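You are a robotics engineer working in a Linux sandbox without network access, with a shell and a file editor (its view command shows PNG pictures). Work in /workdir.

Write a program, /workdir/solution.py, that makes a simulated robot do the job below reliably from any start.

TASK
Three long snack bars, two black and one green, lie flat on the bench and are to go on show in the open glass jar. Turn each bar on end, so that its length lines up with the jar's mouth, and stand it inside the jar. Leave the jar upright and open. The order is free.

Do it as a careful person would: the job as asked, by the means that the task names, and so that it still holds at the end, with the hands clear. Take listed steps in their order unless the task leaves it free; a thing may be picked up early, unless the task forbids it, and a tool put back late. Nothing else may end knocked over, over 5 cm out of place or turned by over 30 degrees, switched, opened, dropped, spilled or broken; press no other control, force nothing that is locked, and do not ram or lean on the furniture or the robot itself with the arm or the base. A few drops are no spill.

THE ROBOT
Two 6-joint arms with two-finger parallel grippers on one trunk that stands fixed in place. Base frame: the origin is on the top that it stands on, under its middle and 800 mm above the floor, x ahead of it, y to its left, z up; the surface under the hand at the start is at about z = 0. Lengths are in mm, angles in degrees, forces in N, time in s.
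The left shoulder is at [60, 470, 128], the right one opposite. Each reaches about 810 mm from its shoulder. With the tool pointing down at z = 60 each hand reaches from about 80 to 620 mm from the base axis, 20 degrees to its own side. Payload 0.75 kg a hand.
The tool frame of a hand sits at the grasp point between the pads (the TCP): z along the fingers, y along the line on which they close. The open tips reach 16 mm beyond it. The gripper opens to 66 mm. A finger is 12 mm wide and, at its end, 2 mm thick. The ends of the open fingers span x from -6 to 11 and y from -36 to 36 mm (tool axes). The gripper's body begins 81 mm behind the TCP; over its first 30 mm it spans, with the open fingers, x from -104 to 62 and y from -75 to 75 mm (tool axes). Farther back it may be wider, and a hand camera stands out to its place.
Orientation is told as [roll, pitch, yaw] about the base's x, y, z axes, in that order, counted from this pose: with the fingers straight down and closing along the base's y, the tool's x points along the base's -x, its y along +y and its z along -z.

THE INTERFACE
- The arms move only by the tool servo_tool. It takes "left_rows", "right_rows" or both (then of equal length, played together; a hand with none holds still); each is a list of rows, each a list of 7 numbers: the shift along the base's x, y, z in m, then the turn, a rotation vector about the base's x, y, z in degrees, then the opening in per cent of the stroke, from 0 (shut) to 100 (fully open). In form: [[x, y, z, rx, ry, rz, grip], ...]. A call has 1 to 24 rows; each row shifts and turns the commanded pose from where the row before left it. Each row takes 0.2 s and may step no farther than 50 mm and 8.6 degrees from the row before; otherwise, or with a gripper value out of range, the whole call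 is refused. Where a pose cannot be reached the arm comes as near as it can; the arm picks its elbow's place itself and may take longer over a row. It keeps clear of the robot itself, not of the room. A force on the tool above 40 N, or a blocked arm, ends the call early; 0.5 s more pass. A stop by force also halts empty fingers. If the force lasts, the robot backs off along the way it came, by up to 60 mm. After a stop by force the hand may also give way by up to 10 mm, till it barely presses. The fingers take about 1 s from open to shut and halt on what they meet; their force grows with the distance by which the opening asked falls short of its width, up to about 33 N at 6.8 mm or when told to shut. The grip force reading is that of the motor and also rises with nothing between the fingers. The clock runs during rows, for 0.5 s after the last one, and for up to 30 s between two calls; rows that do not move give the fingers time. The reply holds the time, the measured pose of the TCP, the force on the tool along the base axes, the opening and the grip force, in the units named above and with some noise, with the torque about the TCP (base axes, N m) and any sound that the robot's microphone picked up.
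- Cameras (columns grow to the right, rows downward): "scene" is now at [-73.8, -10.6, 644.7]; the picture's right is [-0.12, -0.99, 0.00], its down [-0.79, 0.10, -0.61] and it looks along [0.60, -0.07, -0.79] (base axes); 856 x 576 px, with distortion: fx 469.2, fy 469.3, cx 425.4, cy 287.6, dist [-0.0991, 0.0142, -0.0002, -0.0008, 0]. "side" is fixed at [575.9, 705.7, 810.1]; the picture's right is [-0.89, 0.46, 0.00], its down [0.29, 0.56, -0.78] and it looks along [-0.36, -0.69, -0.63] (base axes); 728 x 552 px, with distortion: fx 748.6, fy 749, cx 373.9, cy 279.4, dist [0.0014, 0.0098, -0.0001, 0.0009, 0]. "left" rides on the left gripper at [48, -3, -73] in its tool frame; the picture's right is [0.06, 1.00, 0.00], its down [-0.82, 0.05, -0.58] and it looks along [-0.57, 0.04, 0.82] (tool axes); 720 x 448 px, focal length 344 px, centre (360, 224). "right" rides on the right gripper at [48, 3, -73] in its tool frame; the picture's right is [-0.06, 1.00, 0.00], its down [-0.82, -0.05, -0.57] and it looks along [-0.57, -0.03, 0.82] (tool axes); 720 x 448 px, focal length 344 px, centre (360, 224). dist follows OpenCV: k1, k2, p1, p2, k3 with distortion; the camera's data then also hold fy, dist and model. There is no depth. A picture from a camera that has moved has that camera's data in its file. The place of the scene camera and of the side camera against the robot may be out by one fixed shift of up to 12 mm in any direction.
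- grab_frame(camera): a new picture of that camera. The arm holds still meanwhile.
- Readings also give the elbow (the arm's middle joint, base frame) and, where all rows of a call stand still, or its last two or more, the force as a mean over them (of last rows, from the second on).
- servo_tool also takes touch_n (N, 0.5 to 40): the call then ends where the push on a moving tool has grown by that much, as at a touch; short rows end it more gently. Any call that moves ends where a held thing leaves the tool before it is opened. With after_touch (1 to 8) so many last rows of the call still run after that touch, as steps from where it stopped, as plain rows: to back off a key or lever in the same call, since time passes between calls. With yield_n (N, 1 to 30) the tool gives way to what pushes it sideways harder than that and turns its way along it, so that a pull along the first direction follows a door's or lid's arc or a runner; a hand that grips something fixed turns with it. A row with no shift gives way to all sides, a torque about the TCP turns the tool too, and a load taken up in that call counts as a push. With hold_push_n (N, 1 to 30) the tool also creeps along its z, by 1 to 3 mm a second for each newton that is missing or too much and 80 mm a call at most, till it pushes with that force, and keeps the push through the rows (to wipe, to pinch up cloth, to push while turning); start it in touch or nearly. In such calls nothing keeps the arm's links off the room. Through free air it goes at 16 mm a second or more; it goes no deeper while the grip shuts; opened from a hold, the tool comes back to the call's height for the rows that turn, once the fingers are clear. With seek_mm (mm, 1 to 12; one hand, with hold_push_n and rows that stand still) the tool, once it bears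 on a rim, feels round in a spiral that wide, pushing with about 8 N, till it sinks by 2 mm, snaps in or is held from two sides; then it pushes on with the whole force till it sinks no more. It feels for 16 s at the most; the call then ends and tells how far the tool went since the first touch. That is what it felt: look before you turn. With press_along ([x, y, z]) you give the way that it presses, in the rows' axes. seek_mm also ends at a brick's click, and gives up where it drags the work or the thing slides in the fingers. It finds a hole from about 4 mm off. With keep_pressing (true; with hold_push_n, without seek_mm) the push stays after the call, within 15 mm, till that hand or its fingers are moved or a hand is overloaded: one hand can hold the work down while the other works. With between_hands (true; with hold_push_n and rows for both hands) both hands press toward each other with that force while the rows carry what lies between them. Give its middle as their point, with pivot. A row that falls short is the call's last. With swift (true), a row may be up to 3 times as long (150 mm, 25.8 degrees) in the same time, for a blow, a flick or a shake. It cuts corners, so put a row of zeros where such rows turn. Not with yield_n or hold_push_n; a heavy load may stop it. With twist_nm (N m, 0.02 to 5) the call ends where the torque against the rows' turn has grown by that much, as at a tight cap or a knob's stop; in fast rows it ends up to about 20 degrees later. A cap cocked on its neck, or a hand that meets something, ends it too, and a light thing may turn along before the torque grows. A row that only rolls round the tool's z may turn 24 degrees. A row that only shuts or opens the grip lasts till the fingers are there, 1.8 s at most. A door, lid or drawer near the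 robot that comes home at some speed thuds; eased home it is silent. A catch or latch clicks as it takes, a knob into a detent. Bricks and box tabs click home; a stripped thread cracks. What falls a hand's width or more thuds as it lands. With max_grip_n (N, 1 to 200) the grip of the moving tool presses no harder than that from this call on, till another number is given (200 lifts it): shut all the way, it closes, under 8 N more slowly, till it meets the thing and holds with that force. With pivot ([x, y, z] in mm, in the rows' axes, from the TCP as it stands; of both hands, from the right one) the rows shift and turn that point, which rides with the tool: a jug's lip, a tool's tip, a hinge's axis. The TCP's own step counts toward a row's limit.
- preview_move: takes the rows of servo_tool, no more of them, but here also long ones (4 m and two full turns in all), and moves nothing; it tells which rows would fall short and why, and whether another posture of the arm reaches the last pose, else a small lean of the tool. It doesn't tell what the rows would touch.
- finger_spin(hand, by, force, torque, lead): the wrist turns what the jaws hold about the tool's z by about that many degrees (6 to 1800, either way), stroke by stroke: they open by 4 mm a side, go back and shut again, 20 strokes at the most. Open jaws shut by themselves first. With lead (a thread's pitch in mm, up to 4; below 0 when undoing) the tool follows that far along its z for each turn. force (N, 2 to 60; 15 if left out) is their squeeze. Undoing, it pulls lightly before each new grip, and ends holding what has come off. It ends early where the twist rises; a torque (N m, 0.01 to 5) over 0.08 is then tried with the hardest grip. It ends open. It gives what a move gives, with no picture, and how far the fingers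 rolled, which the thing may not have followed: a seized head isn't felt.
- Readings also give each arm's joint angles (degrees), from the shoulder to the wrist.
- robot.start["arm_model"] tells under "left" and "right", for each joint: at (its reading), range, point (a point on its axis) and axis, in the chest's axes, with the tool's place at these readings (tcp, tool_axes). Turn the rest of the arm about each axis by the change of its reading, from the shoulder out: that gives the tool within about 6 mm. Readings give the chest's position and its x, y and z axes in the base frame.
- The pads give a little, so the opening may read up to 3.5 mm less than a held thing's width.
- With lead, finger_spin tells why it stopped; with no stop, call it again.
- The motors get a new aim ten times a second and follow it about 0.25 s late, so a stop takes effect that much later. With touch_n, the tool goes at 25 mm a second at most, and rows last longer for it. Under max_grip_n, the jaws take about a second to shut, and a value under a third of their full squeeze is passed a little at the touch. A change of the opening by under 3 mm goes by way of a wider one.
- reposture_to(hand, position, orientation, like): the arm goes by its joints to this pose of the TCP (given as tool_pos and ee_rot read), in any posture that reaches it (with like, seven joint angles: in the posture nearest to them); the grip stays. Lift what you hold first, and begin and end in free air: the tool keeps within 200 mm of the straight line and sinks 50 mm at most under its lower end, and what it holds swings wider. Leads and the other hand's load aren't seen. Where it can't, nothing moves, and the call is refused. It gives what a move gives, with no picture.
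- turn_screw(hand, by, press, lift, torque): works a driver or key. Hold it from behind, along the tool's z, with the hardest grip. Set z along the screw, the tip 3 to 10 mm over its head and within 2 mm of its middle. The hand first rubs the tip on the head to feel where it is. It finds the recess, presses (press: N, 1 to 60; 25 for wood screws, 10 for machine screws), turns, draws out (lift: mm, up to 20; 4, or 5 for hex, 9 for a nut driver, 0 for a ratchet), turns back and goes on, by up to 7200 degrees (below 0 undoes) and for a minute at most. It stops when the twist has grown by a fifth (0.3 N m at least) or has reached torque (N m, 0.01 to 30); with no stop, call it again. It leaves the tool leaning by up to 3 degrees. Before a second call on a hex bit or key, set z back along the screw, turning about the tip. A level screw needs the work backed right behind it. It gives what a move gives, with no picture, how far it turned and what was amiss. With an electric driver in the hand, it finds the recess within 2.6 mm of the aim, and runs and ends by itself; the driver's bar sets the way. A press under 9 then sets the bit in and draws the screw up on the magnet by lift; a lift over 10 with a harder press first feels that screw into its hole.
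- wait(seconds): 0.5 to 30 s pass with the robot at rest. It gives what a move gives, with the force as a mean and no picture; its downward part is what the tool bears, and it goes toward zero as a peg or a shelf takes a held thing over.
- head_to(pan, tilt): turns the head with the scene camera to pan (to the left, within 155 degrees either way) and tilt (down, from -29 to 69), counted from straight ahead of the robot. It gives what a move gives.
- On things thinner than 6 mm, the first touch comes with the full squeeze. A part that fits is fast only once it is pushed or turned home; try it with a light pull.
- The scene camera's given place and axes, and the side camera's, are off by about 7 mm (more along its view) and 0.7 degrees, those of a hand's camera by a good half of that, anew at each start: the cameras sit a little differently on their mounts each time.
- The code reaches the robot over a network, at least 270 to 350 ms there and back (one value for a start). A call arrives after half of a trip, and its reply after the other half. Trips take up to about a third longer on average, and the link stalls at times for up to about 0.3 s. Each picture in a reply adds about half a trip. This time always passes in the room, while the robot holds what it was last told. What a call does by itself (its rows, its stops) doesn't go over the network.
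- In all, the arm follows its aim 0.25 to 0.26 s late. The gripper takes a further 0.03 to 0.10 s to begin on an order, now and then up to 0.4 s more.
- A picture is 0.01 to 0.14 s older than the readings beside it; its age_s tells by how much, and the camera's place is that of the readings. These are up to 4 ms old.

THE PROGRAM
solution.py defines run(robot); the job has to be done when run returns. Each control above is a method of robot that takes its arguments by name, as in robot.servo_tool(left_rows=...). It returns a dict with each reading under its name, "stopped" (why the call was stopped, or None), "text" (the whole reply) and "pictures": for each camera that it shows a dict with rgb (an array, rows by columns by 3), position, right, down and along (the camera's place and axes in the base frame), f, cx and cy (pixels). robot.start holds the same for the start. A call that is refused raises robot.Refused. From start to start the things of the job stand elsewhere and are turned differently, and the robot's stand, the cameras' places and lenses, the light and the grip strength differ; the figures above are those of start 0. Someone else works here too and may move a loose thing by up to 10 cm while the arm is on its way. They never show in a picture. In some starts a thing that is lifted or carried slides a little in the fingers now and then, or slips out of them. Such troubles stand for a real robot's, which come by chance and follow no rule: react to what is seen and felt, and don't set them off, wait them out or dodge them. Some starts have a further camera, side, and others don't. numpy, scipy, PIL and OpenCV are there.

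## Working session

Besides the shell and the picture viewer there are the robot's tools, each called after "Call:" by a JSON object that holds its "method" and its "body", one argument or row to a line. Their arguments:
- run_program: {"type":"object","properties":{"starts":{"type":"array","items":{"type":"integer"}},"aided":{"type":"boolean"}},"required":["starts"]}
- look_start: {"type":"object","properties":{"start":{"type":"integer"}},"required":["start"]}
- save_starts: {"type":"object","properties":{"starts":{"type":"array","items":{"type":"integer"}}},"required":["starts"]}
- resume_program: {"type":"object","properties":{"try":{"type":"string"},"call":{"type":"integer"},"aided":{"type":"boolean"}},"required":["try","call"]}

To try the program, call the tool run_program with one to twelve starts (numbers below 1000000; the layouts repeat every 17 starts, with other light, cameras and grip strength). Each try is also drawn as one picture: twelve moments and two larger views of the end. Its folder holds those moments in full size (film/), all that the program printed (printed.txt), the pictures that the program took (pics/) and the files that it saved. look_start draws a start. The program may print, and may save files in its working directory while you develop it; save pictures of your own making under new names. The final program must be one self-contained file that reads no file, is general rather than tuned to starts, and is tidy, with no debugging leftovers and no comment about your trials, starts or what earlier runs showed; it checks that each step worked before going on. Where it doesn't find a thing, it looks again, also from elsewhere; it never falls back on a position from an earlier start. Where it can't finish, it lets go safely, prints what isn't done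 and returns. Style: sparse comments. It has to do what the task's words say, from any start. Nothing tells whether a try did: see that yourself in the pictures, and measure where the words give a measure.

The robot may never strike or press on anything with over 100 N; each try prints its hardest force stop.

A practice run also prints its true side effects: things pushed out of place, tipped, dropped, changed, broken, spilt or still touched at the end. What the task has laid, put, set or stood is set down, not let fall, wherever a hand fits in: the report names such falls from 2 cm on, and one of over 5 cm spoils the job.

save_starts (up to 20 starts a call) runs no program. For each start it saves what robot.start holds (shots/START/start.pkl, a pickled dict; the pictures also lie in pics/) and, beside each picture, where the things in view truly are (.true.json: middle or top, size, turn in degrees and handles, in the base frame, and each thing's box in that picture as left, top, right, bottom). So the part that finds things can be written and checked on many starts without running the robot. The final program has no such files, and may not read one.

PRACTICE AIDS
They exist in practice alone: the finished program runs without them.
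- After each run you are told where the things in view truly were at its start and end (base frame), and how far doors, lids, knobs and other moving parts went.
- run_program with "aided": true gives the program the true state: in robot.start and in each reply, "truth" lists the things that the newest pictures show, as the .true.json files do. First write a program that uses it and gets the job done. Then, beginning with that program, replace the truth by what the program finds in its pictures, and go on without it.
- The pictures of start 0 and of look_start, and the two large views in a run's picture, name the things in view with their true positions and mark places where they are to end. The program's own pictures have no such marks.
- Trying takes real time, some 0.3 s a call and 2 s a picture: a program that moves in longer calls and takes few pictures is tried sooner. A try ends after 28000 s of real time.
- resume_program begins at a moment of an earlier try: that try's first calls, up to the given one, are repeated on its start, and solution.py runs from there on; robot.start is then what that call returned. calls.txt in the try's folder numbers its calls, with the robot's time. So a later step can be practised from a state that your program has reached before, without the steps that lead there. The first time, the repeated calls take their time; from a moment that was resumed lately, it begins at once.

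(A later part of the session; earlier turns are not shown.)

```bash
cd /workdir && sed -n 1,520p solution.py
```

```text
"""Stands three snack bars on end in a glass jar.

Each bar is pinched at one end with the hand leaning far back, which leaves it hanging upright once
the hand leans over the jar. A bar that can't be taken so is first laid or slid somewhere better.
Lengths are in mm, angles in degrees, places in the base frame unless said otherwise.
"""
import itertools
from collections import Counter, namedtuple
from contextlib import suppress

import cv2
import numpy as np
from scipy import ndimage, optimize
from scipy.sparse import csgraph
from scipy.spatial.transform import Rotation

WANTED = Counter(black=2, green=1)
OUTLINE = {'black': 0.85, 'green': 0.6}  # how well a bar's outline fits where all of it shows
BAR_HALF, BAR_WIDTH, BAR_MID = 62.5, 34.0, 10.0
PINCH_AT = 13 - BAR_HALF
JAR_OUT, JAR_IN, JAR_TOP, JAR_FLOOR = 50.0, 46.5, 164.0, 4.0
TIP = np.array([3.5, 0, 16.0])  # the hand's frame sits here in the tool frame, between the fingertips
STROKE = 66.0
SIGN = {'left': -1.0, 'right': 1.0}
EX, EY, UP = np.eye(3)

Bar = namedtuple('Bar', 'colour centre axes')


class Trouble(Exception):
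    """A step did not go as planned."""


def norm(v):
    return np.linalg.norm(v, axis=-1)


def unit(v):
    return v / np.maximum(norm(v), 1e-9)[..., None]


def turn(axis, deg):
    """Rotation matrices about axis 0, 1 or 2."""
    a = np.radians(deg)
    i, j = (axis + 1) % 3, (axis + 2) % 3
    m = np.zeros(np.shape(a) + (3, 3))
    m[..., axis, axis] = 1
    m[..., i, i] = m[..., j, j] = np.cos(a)
    m[..., j, i], m[..., i, j] = np.sin(a), -np.sin(a)
    return m


def heading(az):
    return turn(2, az)[..., 0]


def azimuth(v):
    return np.degrees(np.arctan2(v[..., 1], v[..., 0]))


def wrap(deg, period=360):
    return (deg + period / 2) % period - period / 2


def flat(p):
    return p * (1, 1, 0)


def rotvec(m):
    return Rotation.from_matrix(m).as_rotvec(degrees=True)


def place(points, origin, axes):
    """Points of a body frame in the base frame, for one pose or many."""
    return origin[..., None, :] + points @ np.swapaxes(axes, -1, -2)


def segment_distance(points, a, b):
    d = b - a
    t = np.clip(((points - a) * d).sum(-1) / (d * d).sum(-1), 0, 1)
    return norm(points - a - t[..., None] * d)


# ---------------------------------------------------------------- pictures

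class View:
    """A picture, as log brightness and colour, with its camera."""

    def __init__(self, picture, pos=None, axes=None):
        self.rgb = np.log(cv2.GaussianBlur(picture['rgb'].astype(np.float32), (0, 0), 0.7) + 8)
        overexposed = (picture['rgb'].max(2) > 253).mean() > 0.1
        self.dark = -(self.rgb.min(2) if overexposed else self.rgb.mean(2))
        self.tint = {'black': self.dark, 'green': self.rgb[..., 1] - self.rgb[..., 2]}
        self.pos = np.array(picture['position'], float) if pos is None else pos
        self.axes = np.array([picture[k] for k in ('right', 'down', 'along')]) if axes is None else axes
        self.focal = np.array([picture['f'], picture.get('fy', picture['f'])])
        self.centre = np.array([picture['cx'], picture['cy']]) - 0.5
        self.dist = picture.get('dist')

    def project(self, points):
        c = (points - self.pos) @ self.axes.T
        n = c[..., :2] / np.maximum(c[..., 2:], 1)
        if self.dist is not None:
            k1, k2, _, _, k3 = self.dist
            r2 = np.minimum((n * n).sum(-1, keepdims=True), 2.5)
            n = n * (1 + r2 * (k1 + r2 * (k2 + r2 * k3)))
        return n * self.focal + self.centre

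    def cover(self, points, grow=0):
        """Mask of the convex hull of points."""
        mask = np.zeros(self.dark.shape, np.uint8)
        hull = cv2.convexHull(np.clip(self.project(points), -5000, 5000).round().astype(np.int32))
        cv2.fillConvexPoly(mask, hull, 1)
        cv2.polylines(mask, [hull], True, 1, 1 + 2 * grow)
        return mask > 0

    def step(self, image, points, outward, reach=(1.2, 3.0)):
        """How much higher the image is inside an outline than outside; NaN where hidden."""
        at = self.project(points)
        d = unit(self.project(points + outward) - at)
        return sum(sample(image, at - r * d) - sample(image, at + r * d) for r in reach) / len(reach)


def burnt_out(picture):
    return (picture['rgb'].min(2) > 252).mean()


def sample(image, uv):
    grid = uv.astype(np.float32).reshape(-1, uv.shape[-2], 2)
    out = cv2.remap(image, grid, None, cv2.INTER_LINEAR, borderValue=(np.nan,) * 4)
    return out.reshape(uv.shape[:-1] + image.shape[2:])


def rate(step, full):
    """Mean of the steps along an outline, each counted as 1 at the most."""
    return np.nan_to_num(np.clip(step / full, -1, 1)).mean(-1)


def best_fit(score, start, span, tries=3000):
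    """The parameters within start +- span that score highest, and their score."""
    start, span = np.asarray(start, float), np.asarray(span, float)
    x = np.random.default_rng(0).uniform(-1, 1, (tries, len(start)))
    x[:tries // 2] *= 0.5
    first = np.concatenate([score(start + part * span) for part in np.array_split(x, tries // 1000)])
    found = optimize.differential_evolution(
        lambda p: -score(start + p.T * span), [(-1, 1)] * len(start), strategy='randtobest1bin',
        init=x[np.argsort(-first)[:80]], maxiter=50, tol=1e-4, recombination=0.9,
        seed=0, polish=False, vectorized=True, updating='deferred')
    return start + found.x * span, -found.fun


def disc(radius):
    return cv2.getStructuringElement(cv2.MORPH_ELLIPSE, (2 * int(radius) + 1,) * 2)


def mirrored(points):
    return np.concatenate([points, points * (1, -1, 1)])


def camera_mount(side):
    """Nominal place and axes of a hand's camera in the hand's frame."""
    s = SIGN[side]
    along = unit(np.array([-0.574, -0.0345 * s, 0.818]))
    down = unit(np.cross(along, [-0.06 * s, 0.998, 0]))
    return np.array([48, 3 * s, -73.4]) - TIP, np.array([np.cross(down, along), down, along])


def fit_mount(picture, side, opening):
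    """Where the camera really sits on the hand, from the outline of the fingertips."""
    corners = np.array([[13.5, 0, -25], [5.2, 0, 0], [-5, 0, 0], [-11, 1.8, -16]]) + opening / 2 * EY
    normals = [(1, 0, 0.3), (0, -1, 0.3), (-1, -1, 0)]
    points = mirrored(np.concatenate([np.linspace(a, b, 12)[1:-1] for a, b in zip(corners, corners[1:])]))
    outward = mirrored(np.repeat(normals, 10, 0))
    view = View(picture, *camera_mount(side))
    shift, score = best_fit(lambda x: rate(view.step(view.dark, points - x[:, None], outward), 1.2),
                            np.zeros(3), [11, 10, 13], 6000)
    return view.pos + shift, score


def fit_scene_camera(view):
    """The shift and yaw that make the arms' base plates fall on their outline in the picture."""
    corners = np.array([[-25, 412, 0], [18, 368, 0], [103, 368, 0], [162, 428, 5], [162, 490, 5]], float)
    points = mirrored(np.concatenate([np.linspace(a, b, 10)[1:-1] for a, b in zip(corners, corners[1:])]))
    outward = mirrored(np.repeat(np.cross(np.diff(corners, axis=0), UP), 8, 0)) / 50

    def score(x):
        seen = place(points - view.pos - x[:, None, :3], view.pos, turn(2, -x[:, 3]))
        return rate(view.step(view.dark, seen, outward), 1.2)
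    return best_fit(score, np.zeros(4), [35, 35, 30, 2], 8000)


# ---------------------------------------------------------------- bars

def bar_looks(r, g, b):
    """How much a log colour, less that of the background, is like each kind of bar."""
    return {'black': np.clip(-(r + g + b) / 1.5 - 0.4, 0, 1) * (r - b < 0.25) * (g - b < 0.25),
            'green': np.clip((g - b) / 0.2 - 0.3, 0, 1) * (r - g < 0.02) * (r - g > -0.1 - 0.3 * (g - b))}


def bar_sides(along):
    """Points on a lying bar's long edges and their outward directions, in its own frame."""
    half = np.interp(np.abs(along), [34, 44], [15.5, BAR_WIDTH / 2])
    return mirrored(np.stack([along, half, 0 * along], 1)), mirrored(np.tile(EY, (len(along), 1)))


def bar_ends(ends, inner):
    points = np.concatenate([np.linspace([61.3 * end, inner, 0], [61.3 * end, 16, 0], 5) for end in ends])
    return mirrored(points), mirrored(np.sign(points) * EX)


def rolled_sides(length, half, rise):
    """Like bar_sides, for a bar that rests rolled over; half and rise are given for its belly and its ends."""
    along = np.linspace(-length, length, 19)
    points = np.stack([along, *(np.interp(np.abs(along), [30, 44], pair) for pair in (half, rise))], 1)
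    return np.concatenate([points, points * (1, -1, -1)]), mirrored(np.tile(EY, (len(along), 1)))


# Outlines, as parts with their weights.
FROM_ABOVE = [(0.7, bar_sides(np.linspace(-59, 59, 16))), (0.3, bar_ends([-1, 1], 3))]
FROM_BEHIND = [(0.45, bar_sides(np.linspace(-40, 25, 10))), (0.45, bar_sides(np.linspace(-61.5, -44, 10))),
               (0.1, bar_ends([-1], 10))]
ROLLED = [[(1.0, rolled_sides(*shape))]
          for shape in ((40, (10.4, 4), (0, 0)), (58, (13, 9), (6, 14)), (58, (13, 9), (-6, -14)))]


def back_shows(view, bar):
    """Whether a bar seen end on has its back where it should; if not, its far end was taken for the near one."""
    back = np.array([[x, y, BAR_MID] for x in range(-30, 31, 5) for y in range(-8, 9, 2)])
    bench = mirrored(np.array([[x, y, -BAR_MID] for x in range(-70, -19, 5) for y in (28, 34)]))
    back, bench = (sample(view.tint[bar.colour], view.project(place(p, bar.centre, bar.axes))) for p in (back, bench))
    bench = bench[np.isfinite(bench)]
    return bench.size > 0 and rate(back - np.quantile(bench, 0.25), 0.4) > 0.25


def fit_bar(view, bar, span, parts, tries):
    """A bar's pose and how well it fits; span is for the shifts along and turns about its own x, y and z."""
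    end_on = parts is FROM_BEHIND
    pivot = -BAR_HALF * EX * end_on

    def pose(x):
        axes = bar.axes @ turn(2, x[..., 5]) @ turn(1, x[..., 4]) @ turn(0, x[..., 3])
        return bar.centre + (pivot + x[..., :3]) @ bar.axes.T - axes @ pivot, axes

    def score(x):
        centre, axes = pose(x)

        def step(points, outward):
            return view.step(view.tint[bar.colour], place(points, centre, axes), place(outward, 0 * centre, axes))
        total = sum(weight * rate(step(*part), 0.6 if end_on else 0.8) for weight, part in parts)
        if end_on:
            # Beyond the end, the long edges must have stopped.
            points, outward = bar_sides(np.linspace(-64, -70, 4))
            total -= 0.3 * rate(np.max([np.abs(step(points + k * outward, outward)) for k in (0, 1.5, 3)], 0), 0.6)
        return total
    x, quality = best_fit(score, np.zeros(6), span, tries)
    seen = Bar(bar.colour, *pose(x))
    return seen, 0 if end_on and not back_shows(view, seen) else quality / OUTLINE[bar.colour]


def backdrop(view, bar):
    """Log colour of the bench where it shows between the fingers, beside a pinched bar."""
    points = place(np.array([[-32, y, z] for y in range(-14, 15, 2) for z in range(20, 30, 2)]), bar.centre, bar.axes)
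    return np.quantile(sample(view.rgb, view.project(points)), 0.8, 0).astype(np.float32)


def fit_droop(view, bar):
    """By what angle a pinched bar's far end has swung from its place, from its outline seen end on."""
    _, centre, axes = bar
    unlike = np.minimum(norm(view.rgb - backdrop(view, bar)), 0.35)
    near_flanks = mirrored(np.linspace([-32, 16.3, 1], [-32, 11.7, 8], 8)), mirrored(np.tile([0, 0.84, 0.55], (8, 1)))
    far_back = np.linspace([32, -7, BAR_MID], [32, 7, BAR_MID], 8), np.tile(UP, (8, 1))

    def score(x):
        turned = axes @ turn(2, x[:, 5]) @ turn(1, x[:, 4]) @ turn(0, x[:, 3])
        middle = centre + (PINCH_AT * EX + x[:, :3]) @ axes.T - turned @ (PINCH_AT * EX)
        return sum(rate(view.step(unlike, place(points, middle, turned), place(outward, 0 * middle, turned)), 0.35)
                   for points, outward in (near_flanks, far_back)) / 2
    x, quality = best_fit(score, np.zeros(6), [0, 2, 6, 8, 10, 8], 6000)
    return np.clip(-x[4], -4, 7) if quality > 0.5 else 0


# ---------------------------------------------------------------- jar

def ring(n):
    return heading(np.arange(n) * 360 / n)


def jar_points(jar):
    return np.concatenate([jar + JAR_OUT * ring(24) + z * UP for z in (0, JAR_TOP)])


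def glass(step, full=0.03):
    """Like rate, for the faint edges of glass: strong edges belong to other things."""
    return rate(np.where(np.abs(step) < 0.25, step, 0), full)


def jar_silhouette(view, colourless, base):
    """How well the jar's silhouette fits at each of these places; round coloured things it doesn't count."""
    away = flat(base - view.pos)
    axes = turn(2, azimuth(away))
    edge = 90 + np.degrees(np.arcsin(np.clip(JAR_OUT / norm(away).mean(), 0, 0.3)))
    far, near = heading(np.linspace(-edge, edge, 14)), heading(np.linspace(edge, 360 - edge, 14))
    sides = mirrored(np.tile(heading(edge), (12, 1)))
    heights = np.r_[[JAR_TOP] * 14, [0] * 14, np.tile(np.linspace(8, JAR_TOP - 8, 12), 2)]
    outward = np.concatenate([far, near, sides])
    points, within = (place(k * JAR_OUT * outward + heights[:, None] * UP, base, axes) for k in (1, 0.6))
    steps = view.step(view.dark, points, place(outward, 0 * base, axes), (1.2, 2.2))
    return glass(steps * sample(colourless, view.project(within)), 0.05)


def find_jar(view, last):
    """Where on the bench the jar's silhouette fits best, and how well; far from its last place it counts less."""
    colourless = (np.ptp(view.rgb - np.median(view.rgb, (0, 1)), axis=2) < 0.3).astype(np.float32)

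    def score(x):
        return jar_silhouette(view, colourless, x) - (0 if last is None else 0.15 * (norm(x - last) > 130))
    ys = np.arange(-480, 481, 3.0)
    rows = [np.stack([x + 0 * ys, ys, 0 * ys], 1) for x in np.arange(60, 600, 3.0)]
    scores = np.concatenate([score(row) for row in rows])
    return best_fit(score, np.concatenate(rows)[scores.argmax()], [6, 6, 0], 1000)


def fit_rim(view, mouth, axes, span):
    """The middle of the jar's mouth in a picture from above it, and how well the rim fits."""
    outward = ring(60) @ axes.T

    def edge(x, radius, reach, full=0.03):
        return glass(view.step(view.dark, x[:, None] + radius * outward, outward, reach), full)

    def rough(x):
        # A thin dark line with nothing outside it, and the wall's inner edge.
        outside = np.maximum(edge(x, JAR_OUT + 3.3, (1.2, 2.5)), -0.1)
        return (0.65 * edge(x, JAR_OUT - 0.3, (1.2, 2.5)) - 0.25 * edge(x, JAR_OUT - 1.5, (1.2,))
                - 0.6 * outside + 0.35 * edge(x, JAR_IN, (1.2,)))

    def fine(x):
        return 0.7 * edge(x, JAR_OUT - 0.3, (1.0,), 0.05) + 0.3 * edge(x, JAR_IN, (1.0,), 0.05)
    mouth, quality = best_fit(rough, mouth, [span, span, 0.85 * span], 1400 * span)
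    return best_fit(fine, mouth, [3, 3, 5], 2000)[0], quality


def fit_lean(view, mouth):
    """How far the jar seems to lean, which is the arm's own error, and how well its floor fits."""
    def lean(x):
        return turn(0, x[..., 0]) @ turn(1, x[..., 1])

    def score(x):
        points = place(JAR_IN * ring(60) - (JAR_TOP - JAR_FLOOR) * UP, mouth, lean(x))
        return glass(-view.step(view.dark, points, ring(60)), 0.05)
    x, quality = best_fit(score, [0, 0], [9, 9])
    return lean(x), quality


def hides_mouth(view, bar, mouth):
    """Whether a pinched bar hides the jar's mouth, which one that hangs upright does not."""
    inner = view.rgb[view.cover(mouth + JAR_OUT * ring(24))] - backdrop(view, bar)
    return (bar_looks(*inner.T)[bar.colour] > 0.2).mean() > 0.7


def contents(view, mouth, axes):
    """The share of the jar's mouth that shows each colour, from above it."""
    inner = view.cover(place(0.9 * JAR_IN * ring(24), mouth, axes))
    r, g, b = (view.rgb[inner] - np.median(view.rgb[inner], 0)).T
    return {colour: (look > 0.5).mean() for colour, look in bar_looks(r, g, b).items()}


# ---------------------------------------------------------------- the bench from above

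CELL, CORNER = 2.0, np.array([-120.0, -760.0, 0])
GRID = CORNER + CELL * np.stack([*np.indices((420, 760)), np.zeros((420, 760))], -1)


def grown(mask, mm):
    return ndimage.distance_transform_edt(~mask) * CELL <= mm if mask.any() else mask


def opened(mask, mm):
    return grown(~grown(~mask, mm), mm)


def cell_of(points):
    cell = np.clip(((points - CORNER) / CELL)[..., :2].round().astype(int), 0, np.array(GRID.shape[:2]) - 1)
    return cell[..., 0], cell[..., 1]


def from_above(view, image, z=0):
    return sample(image.astype(np.float32), view.project(GRID + z * UP))


def even_cells(view, glassy=False):
    """Cells without an edge; in glassy parts of the picture only strong edges count."""
    slope = np.hypot(*np.gradient(cv2.GaussianBlur(view.rgb, (0, 0), 1.2), axis=(0, 1))).max(2)
    return from_above(view, slope - 0.05 * glassy) < 0.022


def open_bench(even):
    """The largest smooth stretch in front of the robot."""
    labels = ndimage.label(~grown(~even, 16))[0]
    middle = labels[(np.abs(GRID[..., 0] - 300) < 220) & (np.abs(GRID[..., 1]) < 330) & (labels > 0)]
    if not middle.size:
        raise Trouble('the bench is not in view')
    return labels == np.bincount(middle).argmax()


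def off_bench_colour(view, bench, z=0):
    """Log colour of each cell, less that of the bench around it."""
    def blur(a):
        small = cv2.resize(a.astype(np.float32), None, fx=0.25, fy=0.25, interpolation=cv2.INTER_AREA)
        return cv2.resize(cv2.GaussianBlur(small, (0, 0), 12), bench.shape[::-1])
    top = from_above(view, view.rgb, z)
    weight = np.repeat(bench[..., None], 3, -1) & np.isfinite(top)
    local = (blur(np.where(weight, top, 0)) + 1e-3 * np.nanmean(top[bench], 0)) / (blur(weight) + 1e-3)
    return np.nan_to_num(top - local)


def own_parts():
    """The arms' bases and the foot of the head's post, as convex footprints with heights."""
    parts = [(52 * ring(16), 12), (42 * ring(16), 45)]
    for y in (-470, 470):
        box = [[-135, y - 52, 0], [0, y - 52, 0], [0, y + 52, 0], [-135, y + 52, 0]]
        parts += [((60, y, 0) + 111 * heading(np.arange(22.5, 360, 45)), 8),
                  ((60, y, 0) + 66 * ring(16), 100), (np.array(box, float), 80)]
    return parts


def own_mask(view, grow):
    return np.any([view.cover(np.concatenate([foot, foot + z * UP]), grow) for foot, z in own_parts()], 0)


def bar_points(bar):
    corners = np.array(list(itertools.product((-1, 1), repeat=3))) * (BAR_HALF, BAR_WIDTH / 2, BAR_MID)
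    return place(corners, bar.centre, bar.axes)


def bar_outline(bar):
    return place(mirrored(np.linspace([-60, 15, 0], [60, 15, 0], 9)), bar.centre, bar.axes)


def bar_distance(points, bar):
    beyond = np.abs((points - bar.centre) @ bar.axes) - (BAR_HALF, BAR_WIDTH / 2, BAR_MID)
    return norm(np.maximum(beyond, 0)) + np.minimum(beyond.max(-1), 0)


def bar_kernels():
    x, y = CELL * (np.indices((85, 85)) - 42)
    for az in range(0, 180, 6):
        u = heading(az)
        along, across = np.abs(x * u[0] + y * u[1]), np.abs(y * u[0] - x * u[1])
        inside = (along < 60) & (across < 15)
        sides = (along < 60) & (across > 21) & (across < 29)
        ends = (along > 67) & (along < 77) & (across < 17)
        yield az, (inside / inside.sum() - 0.6 * sides / sides.sum() - 0.4 * ends / ends.sum()).astype(np.float32)


def find_bars(view, hidden):
    """All that looks like a bar lying on the bench, as (rating, bar), the best first."""
    bench = open_bench(even_cells(view))
    looks = bar_looks(*off_bench_colour(view, bench, BAR_MID).transpose(2, 0, 1))
    own = ~(from_above(view, own_mask(view, 2) | hidden, BAR_MID) < 0.5)
    near_bench = grown(bench, 30)
    found = []
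    for colour, look in looks.items():
        look = np.where(own, 0, look).astype(np.float32)
        angles, match = zip(*[(az, cv2.filter2D(look, -1, kernel)) for az, kernel in bar_kernels()])
        which, match = np.argmax(match, 0), np.max(match, 0)
        match[(GRID[..., 0] < -70) | (GRID[..., 0] > 640) | ~grown(bench, 110)] = 0
        for _ in range(6):
            cell = np.unravel_index(match.argmax(), match.shape)
            if match[cell] < 0.4:
                break
            guess = Bar(colour, GRID[cell] + BAR_MID * UP, turn(2, angles[which[cell]]))
            bar, outline = fit_bar(view, guess, [6, 6, 0, 0, 0, 6], FROM_ABOVE, 1000)
            gap = bar_distance(GRID + BAR_MID * UP, bar)
            around = near_bench[(gap > 8) & (gap < 20)].mean()
            found.append(((match[cell] + outline + around) / 3, bar))
            match[gap < 14] = 0
    return sorted(found, key=lambda f: -f[0])


def height_map(view, jar, bars, filled):
    """How high the other things may stand on each cell, given what they hide from the camera."""
    glassy = view.cover(jar_points(jar), 3)
    known = np.any([own_mask(view, 5), glassy & filled] + [view.cover(bar_points(b), 6) for b in bars], 0)
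    even = even_cells(view, glassy)
    bench = open_bench(even)
    cleared = from_above(view, known) > 0.5
    bare = ndimage.binary_dilation(bench | cleared & grown(bench, 60), np.ones((3, 3)), 12, even | cleared)
    taken = opened(~grown(bare, 2), 5)

    def hides(mask, z):
        shadow = flat(view.pos) + (GRID - flat(view.pos)) * view.pos[2] / (view.pos[2] - z)
        return sample(mask.astype(np.float32), ((shadow - CORNER) / CELL)[..., 1::-1])

    # A tub's white wall hardly shows against the bench, but the coloured lid above it does.
    lids = hides(opened((np.ptp(off_bench_colour(view, bench), axis=2) > 0.3) & ~cleared, 25), 65) > 0.5
    heights = 75.0 * (lids & grown(taken, 20))
    limit = np.where(grown(lids, 60), 75, 120)
    limit[(GRID[..., 0] > 510) | (np.abs(GRID[..., 1]) > 640)] = 450
    standing = np.ones(heights.shape, bool)
    for z in np.r_[0:125:5, 125:450:25]:
        standing &= ~(hides(taken, z) < 0.5) & (z < limit)
        heights[standing] = np.maximum(heights[standing], z + (5 if z < 125 else 25))
    heights[GRID[..., 0] < -70] = 0
    for foot, z in own_parts():
        corners = ((foot - CORNER) / CELL)[:, 1::-1].astype(np.int32)
        heights = np.maximum(heights, z * cv2.fillConvexPoly(np.zeros(heights.shape, np.uint8), corners, 1))
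    return heights


# ---------------------------------------------------------------- arms and free space

DOWN = np.diag([-1.0, 1.0, -1.0])
FLANGE = np.array([[0, 0, 1.0], [0, 1, 0], [-1, 0, 0]])
WRIST_TO_TIP = TIP + 200 * UP
LOW = np.array([-125, -70, 27, -167, 16, -167.0])
HIGH = np.array([125, 65, 170, 167, 119, 167.0])
HOME = np.array([0, -18, 86, 0, 112, 0.0])

Poses = namedtuple('Poses', 'pos axes')
```

```bash
cd /workdir && sed -n 520,900p solution.py
```

```text
def shoulder(side):
    return np.array([60, -470 * SIGN[side], 128.0])


def forward(side, q):
    """The hand's place and axes, the elbow and the wrist for these joint angles."""
    s = SIGN[side]
    upper = turn(2, s * q[..., 0]) @ turn(1, q[..., 1])
    fore = upper @ turn(1, q[..., 2] - 90)
    elbow = shoulder(side) + upper @ (60, 0, 300)
    wrist = elbow + 300 * fore[..., 0]
    axes = fore @ turn(0, s * q[..., 3]) @ turn(1, q[..., 4]) @ turn(0, s * q[..., 5]) @ FLANGE
    return wrist + axes @ WRIST_TO_TIP, axes, elbow, wrist


def inverse(side, pos, axes):
    """Joint angles with the wrist bent down; out of reach they lie outside LOW and HIGH."""
    s, upper, kink = SIGN[side], np.hypot(60, 300), np.arctan2(60, 300)
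    wrist = pos - axes @ WRIST_TO_TIP - shoulder(side)
    bend = np.arccos(np.clip((norm(wrist) ** 2 - upper ** 2 - 300 ** 2) / (600 * upper), -1, 1))
    lift = (np.arctan2(norm(flat(wrist)), wrist[..., 2]) - kink
            - np.arctan2(300 * np.sin(bend), upper + 300 * np.cos(bend)))
    fore = turn(2, azimuth(wrist)) @ turn(1, np.degrees(lift + bend + kink) - 90)
    m = np.swapaxes(fore, -1, -2) @ axes @ FLANGE.T
    return np.degrees(np.stack([
        s * np.radians(azimuth(wrist)), lift, bend + kink, s * np.arctan2(m[..., 1, 0], -m[..., 2, 0]),
        np.arccos(np.clip(m[..., 0, 0], -1, 1)), s * np.arctan2(m[..., 0, 1], m[..., 0, 2])], -1))


def slack(q):
    return np.minimum(q - LOW, HIGH - q).min(-1)


def hand_axes(tilt, roll=0, lean=0):
    """Fingers down, then tilted to point ahead along x, closing along y."""
    return turn(0, lean) @ turn(1, -tilt) @ DOWN @ turn(2, roll)


def placed(poses, origin, axes):
    return Poses(place(poses.pos, origin, axes), axes[..., None, :, :] @ poses.axes)


def hand_spheres(opening, load):
    """Rows of x, y, z and radius in the hand's frame; load is the pose there of a held bar."""
    rows = []
    for depth in (3, 12, 24, 40, 58, 78):
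        r = min(1.5 + 0.24 * depth, 17)
        rows += [(a * (5 + 0.33 * depth - r), b * (opening / 2 + r), -depth, r) for a in (-1, 1) for b in (-1, 1)]
    rows += [(x, y, -112, 22) for x in (-14, 10) for y in (-56, -19, 19, 56)]
    rows += [(42, -8, -102, 18), (42, 8, -102, 18), (-82, 0, -122, 27), (-50, 0, -130, 27), (-55, 0, -160, 27)]
    rows += [(0, 0, z, 40) for z in (-150, -185, -216)]
    if load is not None:
        rows += [(*(load.pos + load.axes @ (x, y, 0)), 10) for x in np.linspace(-53, 53, 6) for y in (-8, 8)]
    return np.array(rows)


def arm_spheres(side, q, hand):
    pos, axes, elbow, wrist = forward(side, q)
    t = np.linspace(0, 1, 8)[:, None]
    links = [a[..., None, :] + t * (b - a)[..., None, :] for a, b in ((wrist, elbow), (elbow, shoulder(side)))]
    centres = np.concatenate([place(hand[:, :3], pos, axes), links[0][..., 1:, :], links[1][..., :5, :]], -2)
    return centres, np.r_[hand[:, 3], [38] * 12], elbow, wrist


class Room:
    """What the arms have to keep clear of."""
    LEVELS = np.array([10, 25, 50, 75, 100, 125, 170, 450])

    def __init__(self, heights, jar=None, bars=()):
        self.jar, self.bars = jar, list(bars)
        below = np.r_[0, self.LEVELS[:-1]]
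        layers = [cv2.distanceTransform((heights <= z).astype(np.uint8), cv2.DIST_L2, 5) for z in below]
        self.gaps = CELL * np.minimum(np.stack(layers, -1), 500)

    def distance(self, points, without=()):
        x, z = points[..., 0], points[..., 2]
        found = [np.hypot(self.gaps[cell_of(points)], np.maximum(z[..., None] - self.LEVELS, 0)).min(-1),
                 np.hypot(np.maximum(525 - x, 0), np.maximum(270 - z, 0)),  # shelf and scale display
                 segment_distance(points, np.zeros(3), np.array([-110, 0, 620])) - 30]  # the head's post
        if self.jar is not None and not any(self.jar is thing for thing in without):
            found.append(np.hypot(np.maximum(norm(flat(points - self.jar)) - JAR_OUT, 0), np.maximum(z - JAR_TOP, 0)))
        found += [bar_distance(points, bar) for bar in self.bars if not any(bar is thing for thing in without)]
        return np.min(found, 0)

    def clearance(self, side, q, opening=STROKE, load=None, without=(), bench=False):
        """The least gap round an arm, with the other one at home."""
        hand = hand_spheres(opening, load)
        centres, radii, elbow, wrist = arm_spheres(side, q, hand)
        other = forward('left' if side == 'right' else 'right', HOME)
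        gaps = np.minimum(self.distance(centres, without), segment_distance(centres, other[0], other[3]) - 115)
        gaps = np.minimum(gaps, segment_distance(centres, other[2], other[3]) - 60)
        if bench:
            gaps = np.minimum(gaps, centres[..., 2])
        outer = np.flatnonzero(hand[:, 2] > -140)
        elbow, wrist = elbow[..., None, :], wrist[..., None, :]
        own = np.minimum(segment_distance(centres[..., outer, :], shoulder(side), elbow) - 45,
                         segment_distance(centres[..., outer, :], elbow, (wrist * 3 + elbow) / 4) - 15)
        foot = segment_distance(centres[..., outer, :], flat(shoulder(side)), shoulder(side) - 40 * UP) - 108
        return np.minimum((gaps - radii).min(-1), np.minimum(3 * (own - radii[outer]), foot - radii[outer]).min(-1))

    def margin(self, side, poses, need, **options):
        """For runs of poses: how much room is to spare, in mm of gap or degrees of joint travel."""
        q = inverse(side, *poses)
        margin = np.array(slack(q).min(-1))
        margin[np.abs(np.diff(q, axis=-2)).max((-1, -2), initial=0) > 90] = -1
        ok = margin > 0
        if ok.any():
            margin[ok] = np.minimum(margin[ok], (self.clearance(side, q[ok], **options) - need).min(-1))
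        return margin

    def route(self, side, start, goal, **options):
        """Joint waypoints of a short free way."""
        def gaps(q):
            return self.clearance(side, q, bench=True, **options)
        ends = gaps(np.array([start, goal]))
        weights = np.array([1, 1, 1, 0.4, 0.6, 0.25])

        def free(q):
            off = [norm((q - end) * weights) for end in (start, goal)]
            need = np.minimum(wish, np.minimum(ends[0] - 1 + 0.5 * off[0], ends[1] - 1 + 0.5 * off[1]))
            return gaps(q) >= need
        rng = np.random.default_rng(0)
        for wish, spread in ((50, 12), (35, 22), (20, 35)):
            nodes = start + rng.random((300, 1)) * (goal - start) + rng.normal(0, spread, (300, 6))
            nodes = np.clip(nodes, LOW, HIGH)
            nodes = np.concatenate([[start, goal], nodes[free(nodes)][:80]])
            cost = norm((nodes[:, None] - nodes) * weights) + 6
            for _ in range(250):
                before = csgraph.dijkstra(cost, indices=1, return_predecessors=True)[1]
                if before[0] < 0:
                    break
                way = [0]
                while way[-1] != 1:
                    way.append(before[way[-1]])
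                blocked = [(a, b) for a, b in zip(way, way[1:])
                           if not free(np.linspace(nodes[a], nodes[b], int(cost[a, b] / 1.5))).all()]
                if not blocked:
                    return nodes[way]
                for a, b in blocked:
                    cost[a, b] = cost[b, a] = 0
        raise Trouble(f'no free way for the {side} arm')


# ---------------------------------------------------------------- grasps, in the frame of the bar or jar

class Grasp:
    """The hand's poses on its way to a lying bar: high, looking, above and gripping; shut, it touches its back."""

    def __init__(self, along, tilt, lean=0, opening=STROKE, end_on=False):
        axes = hand_axes(tilt, 0, lean)
        height = 1 + 5 * np.sin(np.radians(abs(tilt))) + opening / 2 * np.sin(np.radians(abs(lean)))
        grip = np.array([along, 0, (8 if end_on else height) + (-BAR_MID if opening else BAR_MID)])
        above = grip + (22 if end_on else 38) * turn(0, lean) @ UP
        if end_on:
            look = np.array([-BAR_HALF - 28, 0, 45])
        else:
            look = -axes @ (camera_mount('left')[0] * (1, 0, 1) + 185 * turn(1, -27) @ UP)
        high = look + 80 * (UP if end_on else -axes @ UP)
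        self.poses = Poses(np.array([high, look, above, grip]), np.array([axes] * 4))
        self.load = Poses(-grip @ axes, axes.T)
        self.along, self.tilt, self.opening, self.end_on = along, tilt, opening, end_on
        self.cost = abs(along) / 12 + abs(tilt + 5) / 8 + abs(lean) / 2 + (STROKE - opening) / 4

    def level(self):
        """The same hold without a lean, as the bar sits once it is lifted."""
        return Grasp(self.along, self.tilt, 0, 56, self.end_on)

    def through(self, points, centre, axes):
        return placed(Poses(np.array(points), np.array([self.poses.axes[0]] * len(points))), centre, axes)

    def margin_down(self, room, side, centre, axes, bar):
        high, look, above, grip = self.poses.pos
        to_look = self.through([high, (high + look) / 2, look], centre, axes)
        to_grip = self.through([(look + above) / 2, above, grip], centre, axes)
        return np.minimum(room.margin(side, to_look, np.array([16, 16, 14]), without=[bar]),
                          room.margin(side, to_grip, np.array([6, 4, 3]), opening=self.opening, without=[bar]))

    def margin_up(self, room, side, centre, axes, bar):
        way = self.through(self.poses.pos[3] + np.outer([0, 50, 110], UP), centre, axes)
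        if not self.opening:
            return room.margin(side, way, 5, opening=0, without=[bar])
        return room.margin(side, way, np.array([-99, -99, 8]), opening=BAR_WIDTH, load=self.load, without=[bar])

    def margin(self, *where):
        return np.minimum(self.margin_down(*where), self.margin_up(*where))

    def way_out(self, room, side, centre, axes):
        """The small shift that gives the hand and the gripped bar the most room."""
        shifts = 16 * ring(12) + 10 * UP
        q = inverse(side, *self.through(self.poses.pos[3] + shifts, centre, axes))
        return axes @ shifts[room.clearance(side, q, BAR_WIDTH, self.load).argmax()]


PINCH = Grasp(PINCH_AT, 54, end_on=True)
LIFTS = [Grasp(along, tilt, lean, opening) for along, tilt, lean, opening in itertools.product(
    (0, -22, 22, -42, 42), (-5, -25, 15, 32, -40), (0, -15, 15), (STROKE, 52)) if not lean or abs(along) < 30]
DRAGS = [Grasp(along, tilt, lean, 0) for along, tilt, lean in itertools.product(
    (0, -24, 24), (-5, -30, 20, 40), (0, -15, 15, -28, 28))]

# Per bar: the fingertips' offset along the stack, their height over the mouth and the hand's tilt.
SLOTS = [[(6, 135, 36), (18, 50, 33), (26, 5, 30), (34, -38, 30)],
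         [(-10, 135, 36), (-8, 70, 35), (8, 10, 30), (18, -28, 30)],
         [(-22, 135, 36), (-22, 60, 35), (-12, 15, 30), (-3, -17, 27)]]
STEEP = np.array([0, 6, 12])
AZIMUTHS = np.arange(0, 360, 10.0)


def way_in(count, extra, droop=0):
    """The hand's poses from looking at the jar to letting go; extra tilt helps at long reach but hides the rim."""
    rows = np.array(SLOTS[count], float)
    rows += np.outer([1, 0.4, 0, 0], [-110 * np.radians(extra), 0, extra])
    rows += np.outer(np.maximum(droop, [0, 0, droop, droop]), [0, 1.2 * (droop > 0), 1])
    look = (-235 * np.tan(np.radians(14 + extra)), 150, 34 + extra)
    rows = np.vstack([look, rows])
    return Poses(rows[:, :1] * EX + rows[:, 1:2] * UP, hand_axes(rows[:, 2], 180))


def way_in_margin(room, side, az, count, extra):
    poses = placed(way_in(count, extra), room.jar + JAR_TOP * UP, turn(2, az))
    return room.margin(side, poses, 20, opening=BAR_WIDTH, without=[room.jar])


def overview():
    """The hand's pose for a look at the bench round the origin."""
    axes = hand_axes(-15)
    return Poses(-(camera_mount('left')[0] * (1, 0, 1) + 340 * turn(1, -22) @ UP)[None] @ axes.T, axes[None])


def staging_spots():
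    x, y, az = np.meshgrid(np.arange(130, 471, 40.0), np.arange(-400, 401, 40.0), np.arange(0, 360, 15.0))
    return np.stack([x, y, BAR_MID + 0 * x], -1).reshape(-1, 3), turn(2, az.ravel())


def flipped(bar):
    return bar.axes @ turn(2, np.array([0, 180]))


# ---------------------------------------------------------------- moving

class Arm:
    """One arm, moved and read in the frame between its fingertips."""

    def __init__(self, robot, side):
        self.robot, self.side = robot, side
        self.mount, self.mount_quality = camera_mount(side)[0], 0.55
        self.lean, self.lean_quality = np.eye(3), 0.4  # how the jar seems to lean when this arm is over it
        self.grasp = self.bar = None
        self.read(robot.start)
        self.opening = min(self.width, STROKE)

    def read(self, reply):
        self.axes = Rotation.from_euler('xyz', reply[f'{self.side}_ee_rot'], degrees=True).as_matrix() @ DOWN
        self.pos = reply[f'{self.side}_tool_pos'] + self.axes @ TIP
        self.joints = np.delete(reply[f'{self.side}_joint angles'], 2)
        self.width = reply[f'{self.side}_gripper_width']
        if self.grasp and not self.holds(self.grasp):
            self.grasp = None

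    def holds(self, grasp):
        return self.opening == 0 and (BAR_WIDTH - 6 if grasp.end_on else BAR_MID) < self.width < BAR_WIDTH + 6

    def check_hold(self):
        if not self.grasp:
            raise Trouble(f'the {self.bar.colour} bar has slipped out')

    def send(self, steps, **options):
        rows = [[*map(float, step), 100 * self.opening / STROKE] for step in steps]
        for i in range(0, len(rows), 24):
            reply = self.robot.servo_tool(**{f'{self.side}_rows': rows[i:i + 24]}, **options)
            self.read(reply)
            if reply['stopped']:
                if 'touch_n' in options:
                    return
                raise Trouble(f"the {self.side} arm stopped: {reply['stopped']}")

    def follow(self, pos, axes, step, **options):
        """Goes from the measured pose through closely spaced poses, step mm a row at the most."""
        tcp = pos - axes @ TIP
        turns = norm(rotvec(axes[1:] @ np.swapaxes(axes[:-1], 1, 2)))
        done = np.r_[0, np.cumsum(np.maximum(norm(np.diff(tcp, axis=0)) / step, turns / min(step / 3, 6.5)))]
        marks = np.searchsorted(done, np.linspace(0, done[-1], int(done[-1]) + 2)[1:-1])
        tcp = np.vstack([self.pos - self.axes @ TIP, tcp[marks], tcp[-1]])
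        axes = np.concatenate([[self.axes], axes[marks], axes[-1:]])
        self.send(np.hstack([np.diff(tcp, axis=0) / 1000, rotvec(axes[1:] @ np.swapaxes(axes[:-1], 1, 2))]), **options)

    def go(self, pos, axes=None, step=25, **options):
        t = np.linspace(0, 1, 400)[:, None]
        spin = np.zeros(3) if axes is None else rotvec(axes @ self.axes.T)
        self.follow(self.pos + t * (pos - self.pos),
                    Rotation.from_rotvec(t * spin, degrees=True).as_matrix() @ self.axes, step, **options)

    def settle(self, pos, axes, within, step=12):
        """Goes to a pose and takes up what the soft joints leave over."""
        for _ in range(4):
            self.go(pos, axes, step)
            if norm(pos - self.pos) < within and norm(rotvec(axes @ self.axes.T)) < 2.5:
                return
        if norm(pos - self.pos) > within + 6:
            raise Trouble(f'the {self.side} arm does not get where it should')

    def touch_down(self, pos, axes, beyond):
        """Sinks to a pose and a little farther, unless it meets something first."""
        self.go(pos + 28 * UP, axes, 8)
        self.go(pos - beyond * UP, axes, 2, touch_n=6)
        if self.pos[2] > pos[2] + 4:  # friction in the joints can pass for a light touch
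            self.go(pos - beyond * UP, axes, 2, touch_n=15)

    def travel(self, room, goal):
        load = self.grasp and self.grasp.load
        way = room.route(self.side, self.joints, goal, opening=self.width, load=load)
        q = np.concatenate([np.linspace(a, b, 400) for a, b in zip(way, way[1:])])
        self.follow(*forward(self.side, q)[:2], 36)

    def grip(self, opening):
        self.opening = opening
        self.send([np.zeros(6)], max_grip_n=18)

    def let_go(self):
        """Opens just wider than a bar. Fingers that meet the jar would lift it, so they ease off and rise."""
        for _ in range(4):
            self.grip(BAR_WIDTH + 5)
            if self.width > self.opening - 0.7:
                return
            with suppress(Trouble):  # the move ends early if the bar's tip is caught and slides out
                self.grip(self.width - 3.5)
                self.settle(self.pos + 11 * UP, self.axes, 5, 6)

    def look(self):
        # The exposure varies from picture to picture, and glass vanishes where the bench burns out.
        pictures = []
        while len(pictures) < 5 and min(map(burnt_out, pictures), default=1) > 0.1:
            pictures.append(self.robot.grab_frame(camera=self.side)['pictures'][self.side])
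        picture = min(pictures, key=burnt_out)
        if self.width > 60:
            mount, quality = fit_mount(picture, self.side, self.width)
            if quality > self.mount_quality:
                self.mount, self.mount_quality = mount, quality
        return View(picture, self.pos + self.axes @ self.mount, camera_mount(self.side)[1] @ self.axes.T)

    def sight_jar(self, view, mouth, span):
        """Where the hand's camera has the jar's mouth."""
        mouth, quality = fit_rim(view, mouth, self.lean, span)
        if quality < 0.3:
            raise Trouble('the jar is not seen where it was')
        lean, quality = fit_lean(view, mouth)
        if quality > self.lean_quality:
            self.lean, self.lean_quality = lean, quality
        return mouth

    def aim(self, way, i, mouth):
        """Where the mouth will seem to be from pose i of a way into the jar, and that pose."""
        pos, hand = placed(way, mouth, self.lean)
        # The lean is mostly an error of the wrist, which turns the view but not the path.
        drift = 0.65 * (np.eye(3) - self.lean) @ (pos[i] - self.pos)
        return mouth + drift, pos[i] + drift, hand[i]

    def fingers_in(self, view):
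        """Mask of the fingers in a picture of this hand's camera."""
        finger = np.array([[x * (6 + 0.4 * depth), self.width / 2 + y * (2 + 0.6 * depth), -depth]
                           for x in (-1, 1) for y in (0, 1) for depth in (0, 65)])
        return np.any([view.cover(place(finger * (1, s, 1), self.pos, self.axes), 8) for s in (-1, 1)], 0)


# ---------------------------------------------------------------- the job

HEAD_POSES = [(0, 62), (-25, 55), (25, 55)]
ROUNDS = 30


class Job:
    def __init__(self, robot):
        self.robot = robot
        self.arms = {side: Arm(robot, side) for side in SIGN}
        self.room = Room(np.where((GRID[..., 0] > 520) | (np.abs(GRID[..., 1]) > 640), 450, 170))
        self.heights = self.stack = self.head = self.eye = self.trying = None
        self.scene_fix = np.zeros(4)
        self.inside, self.failed = [], []
        self.shares = Counter()  # what the jar last showed of each colour
        self.upright = False
```

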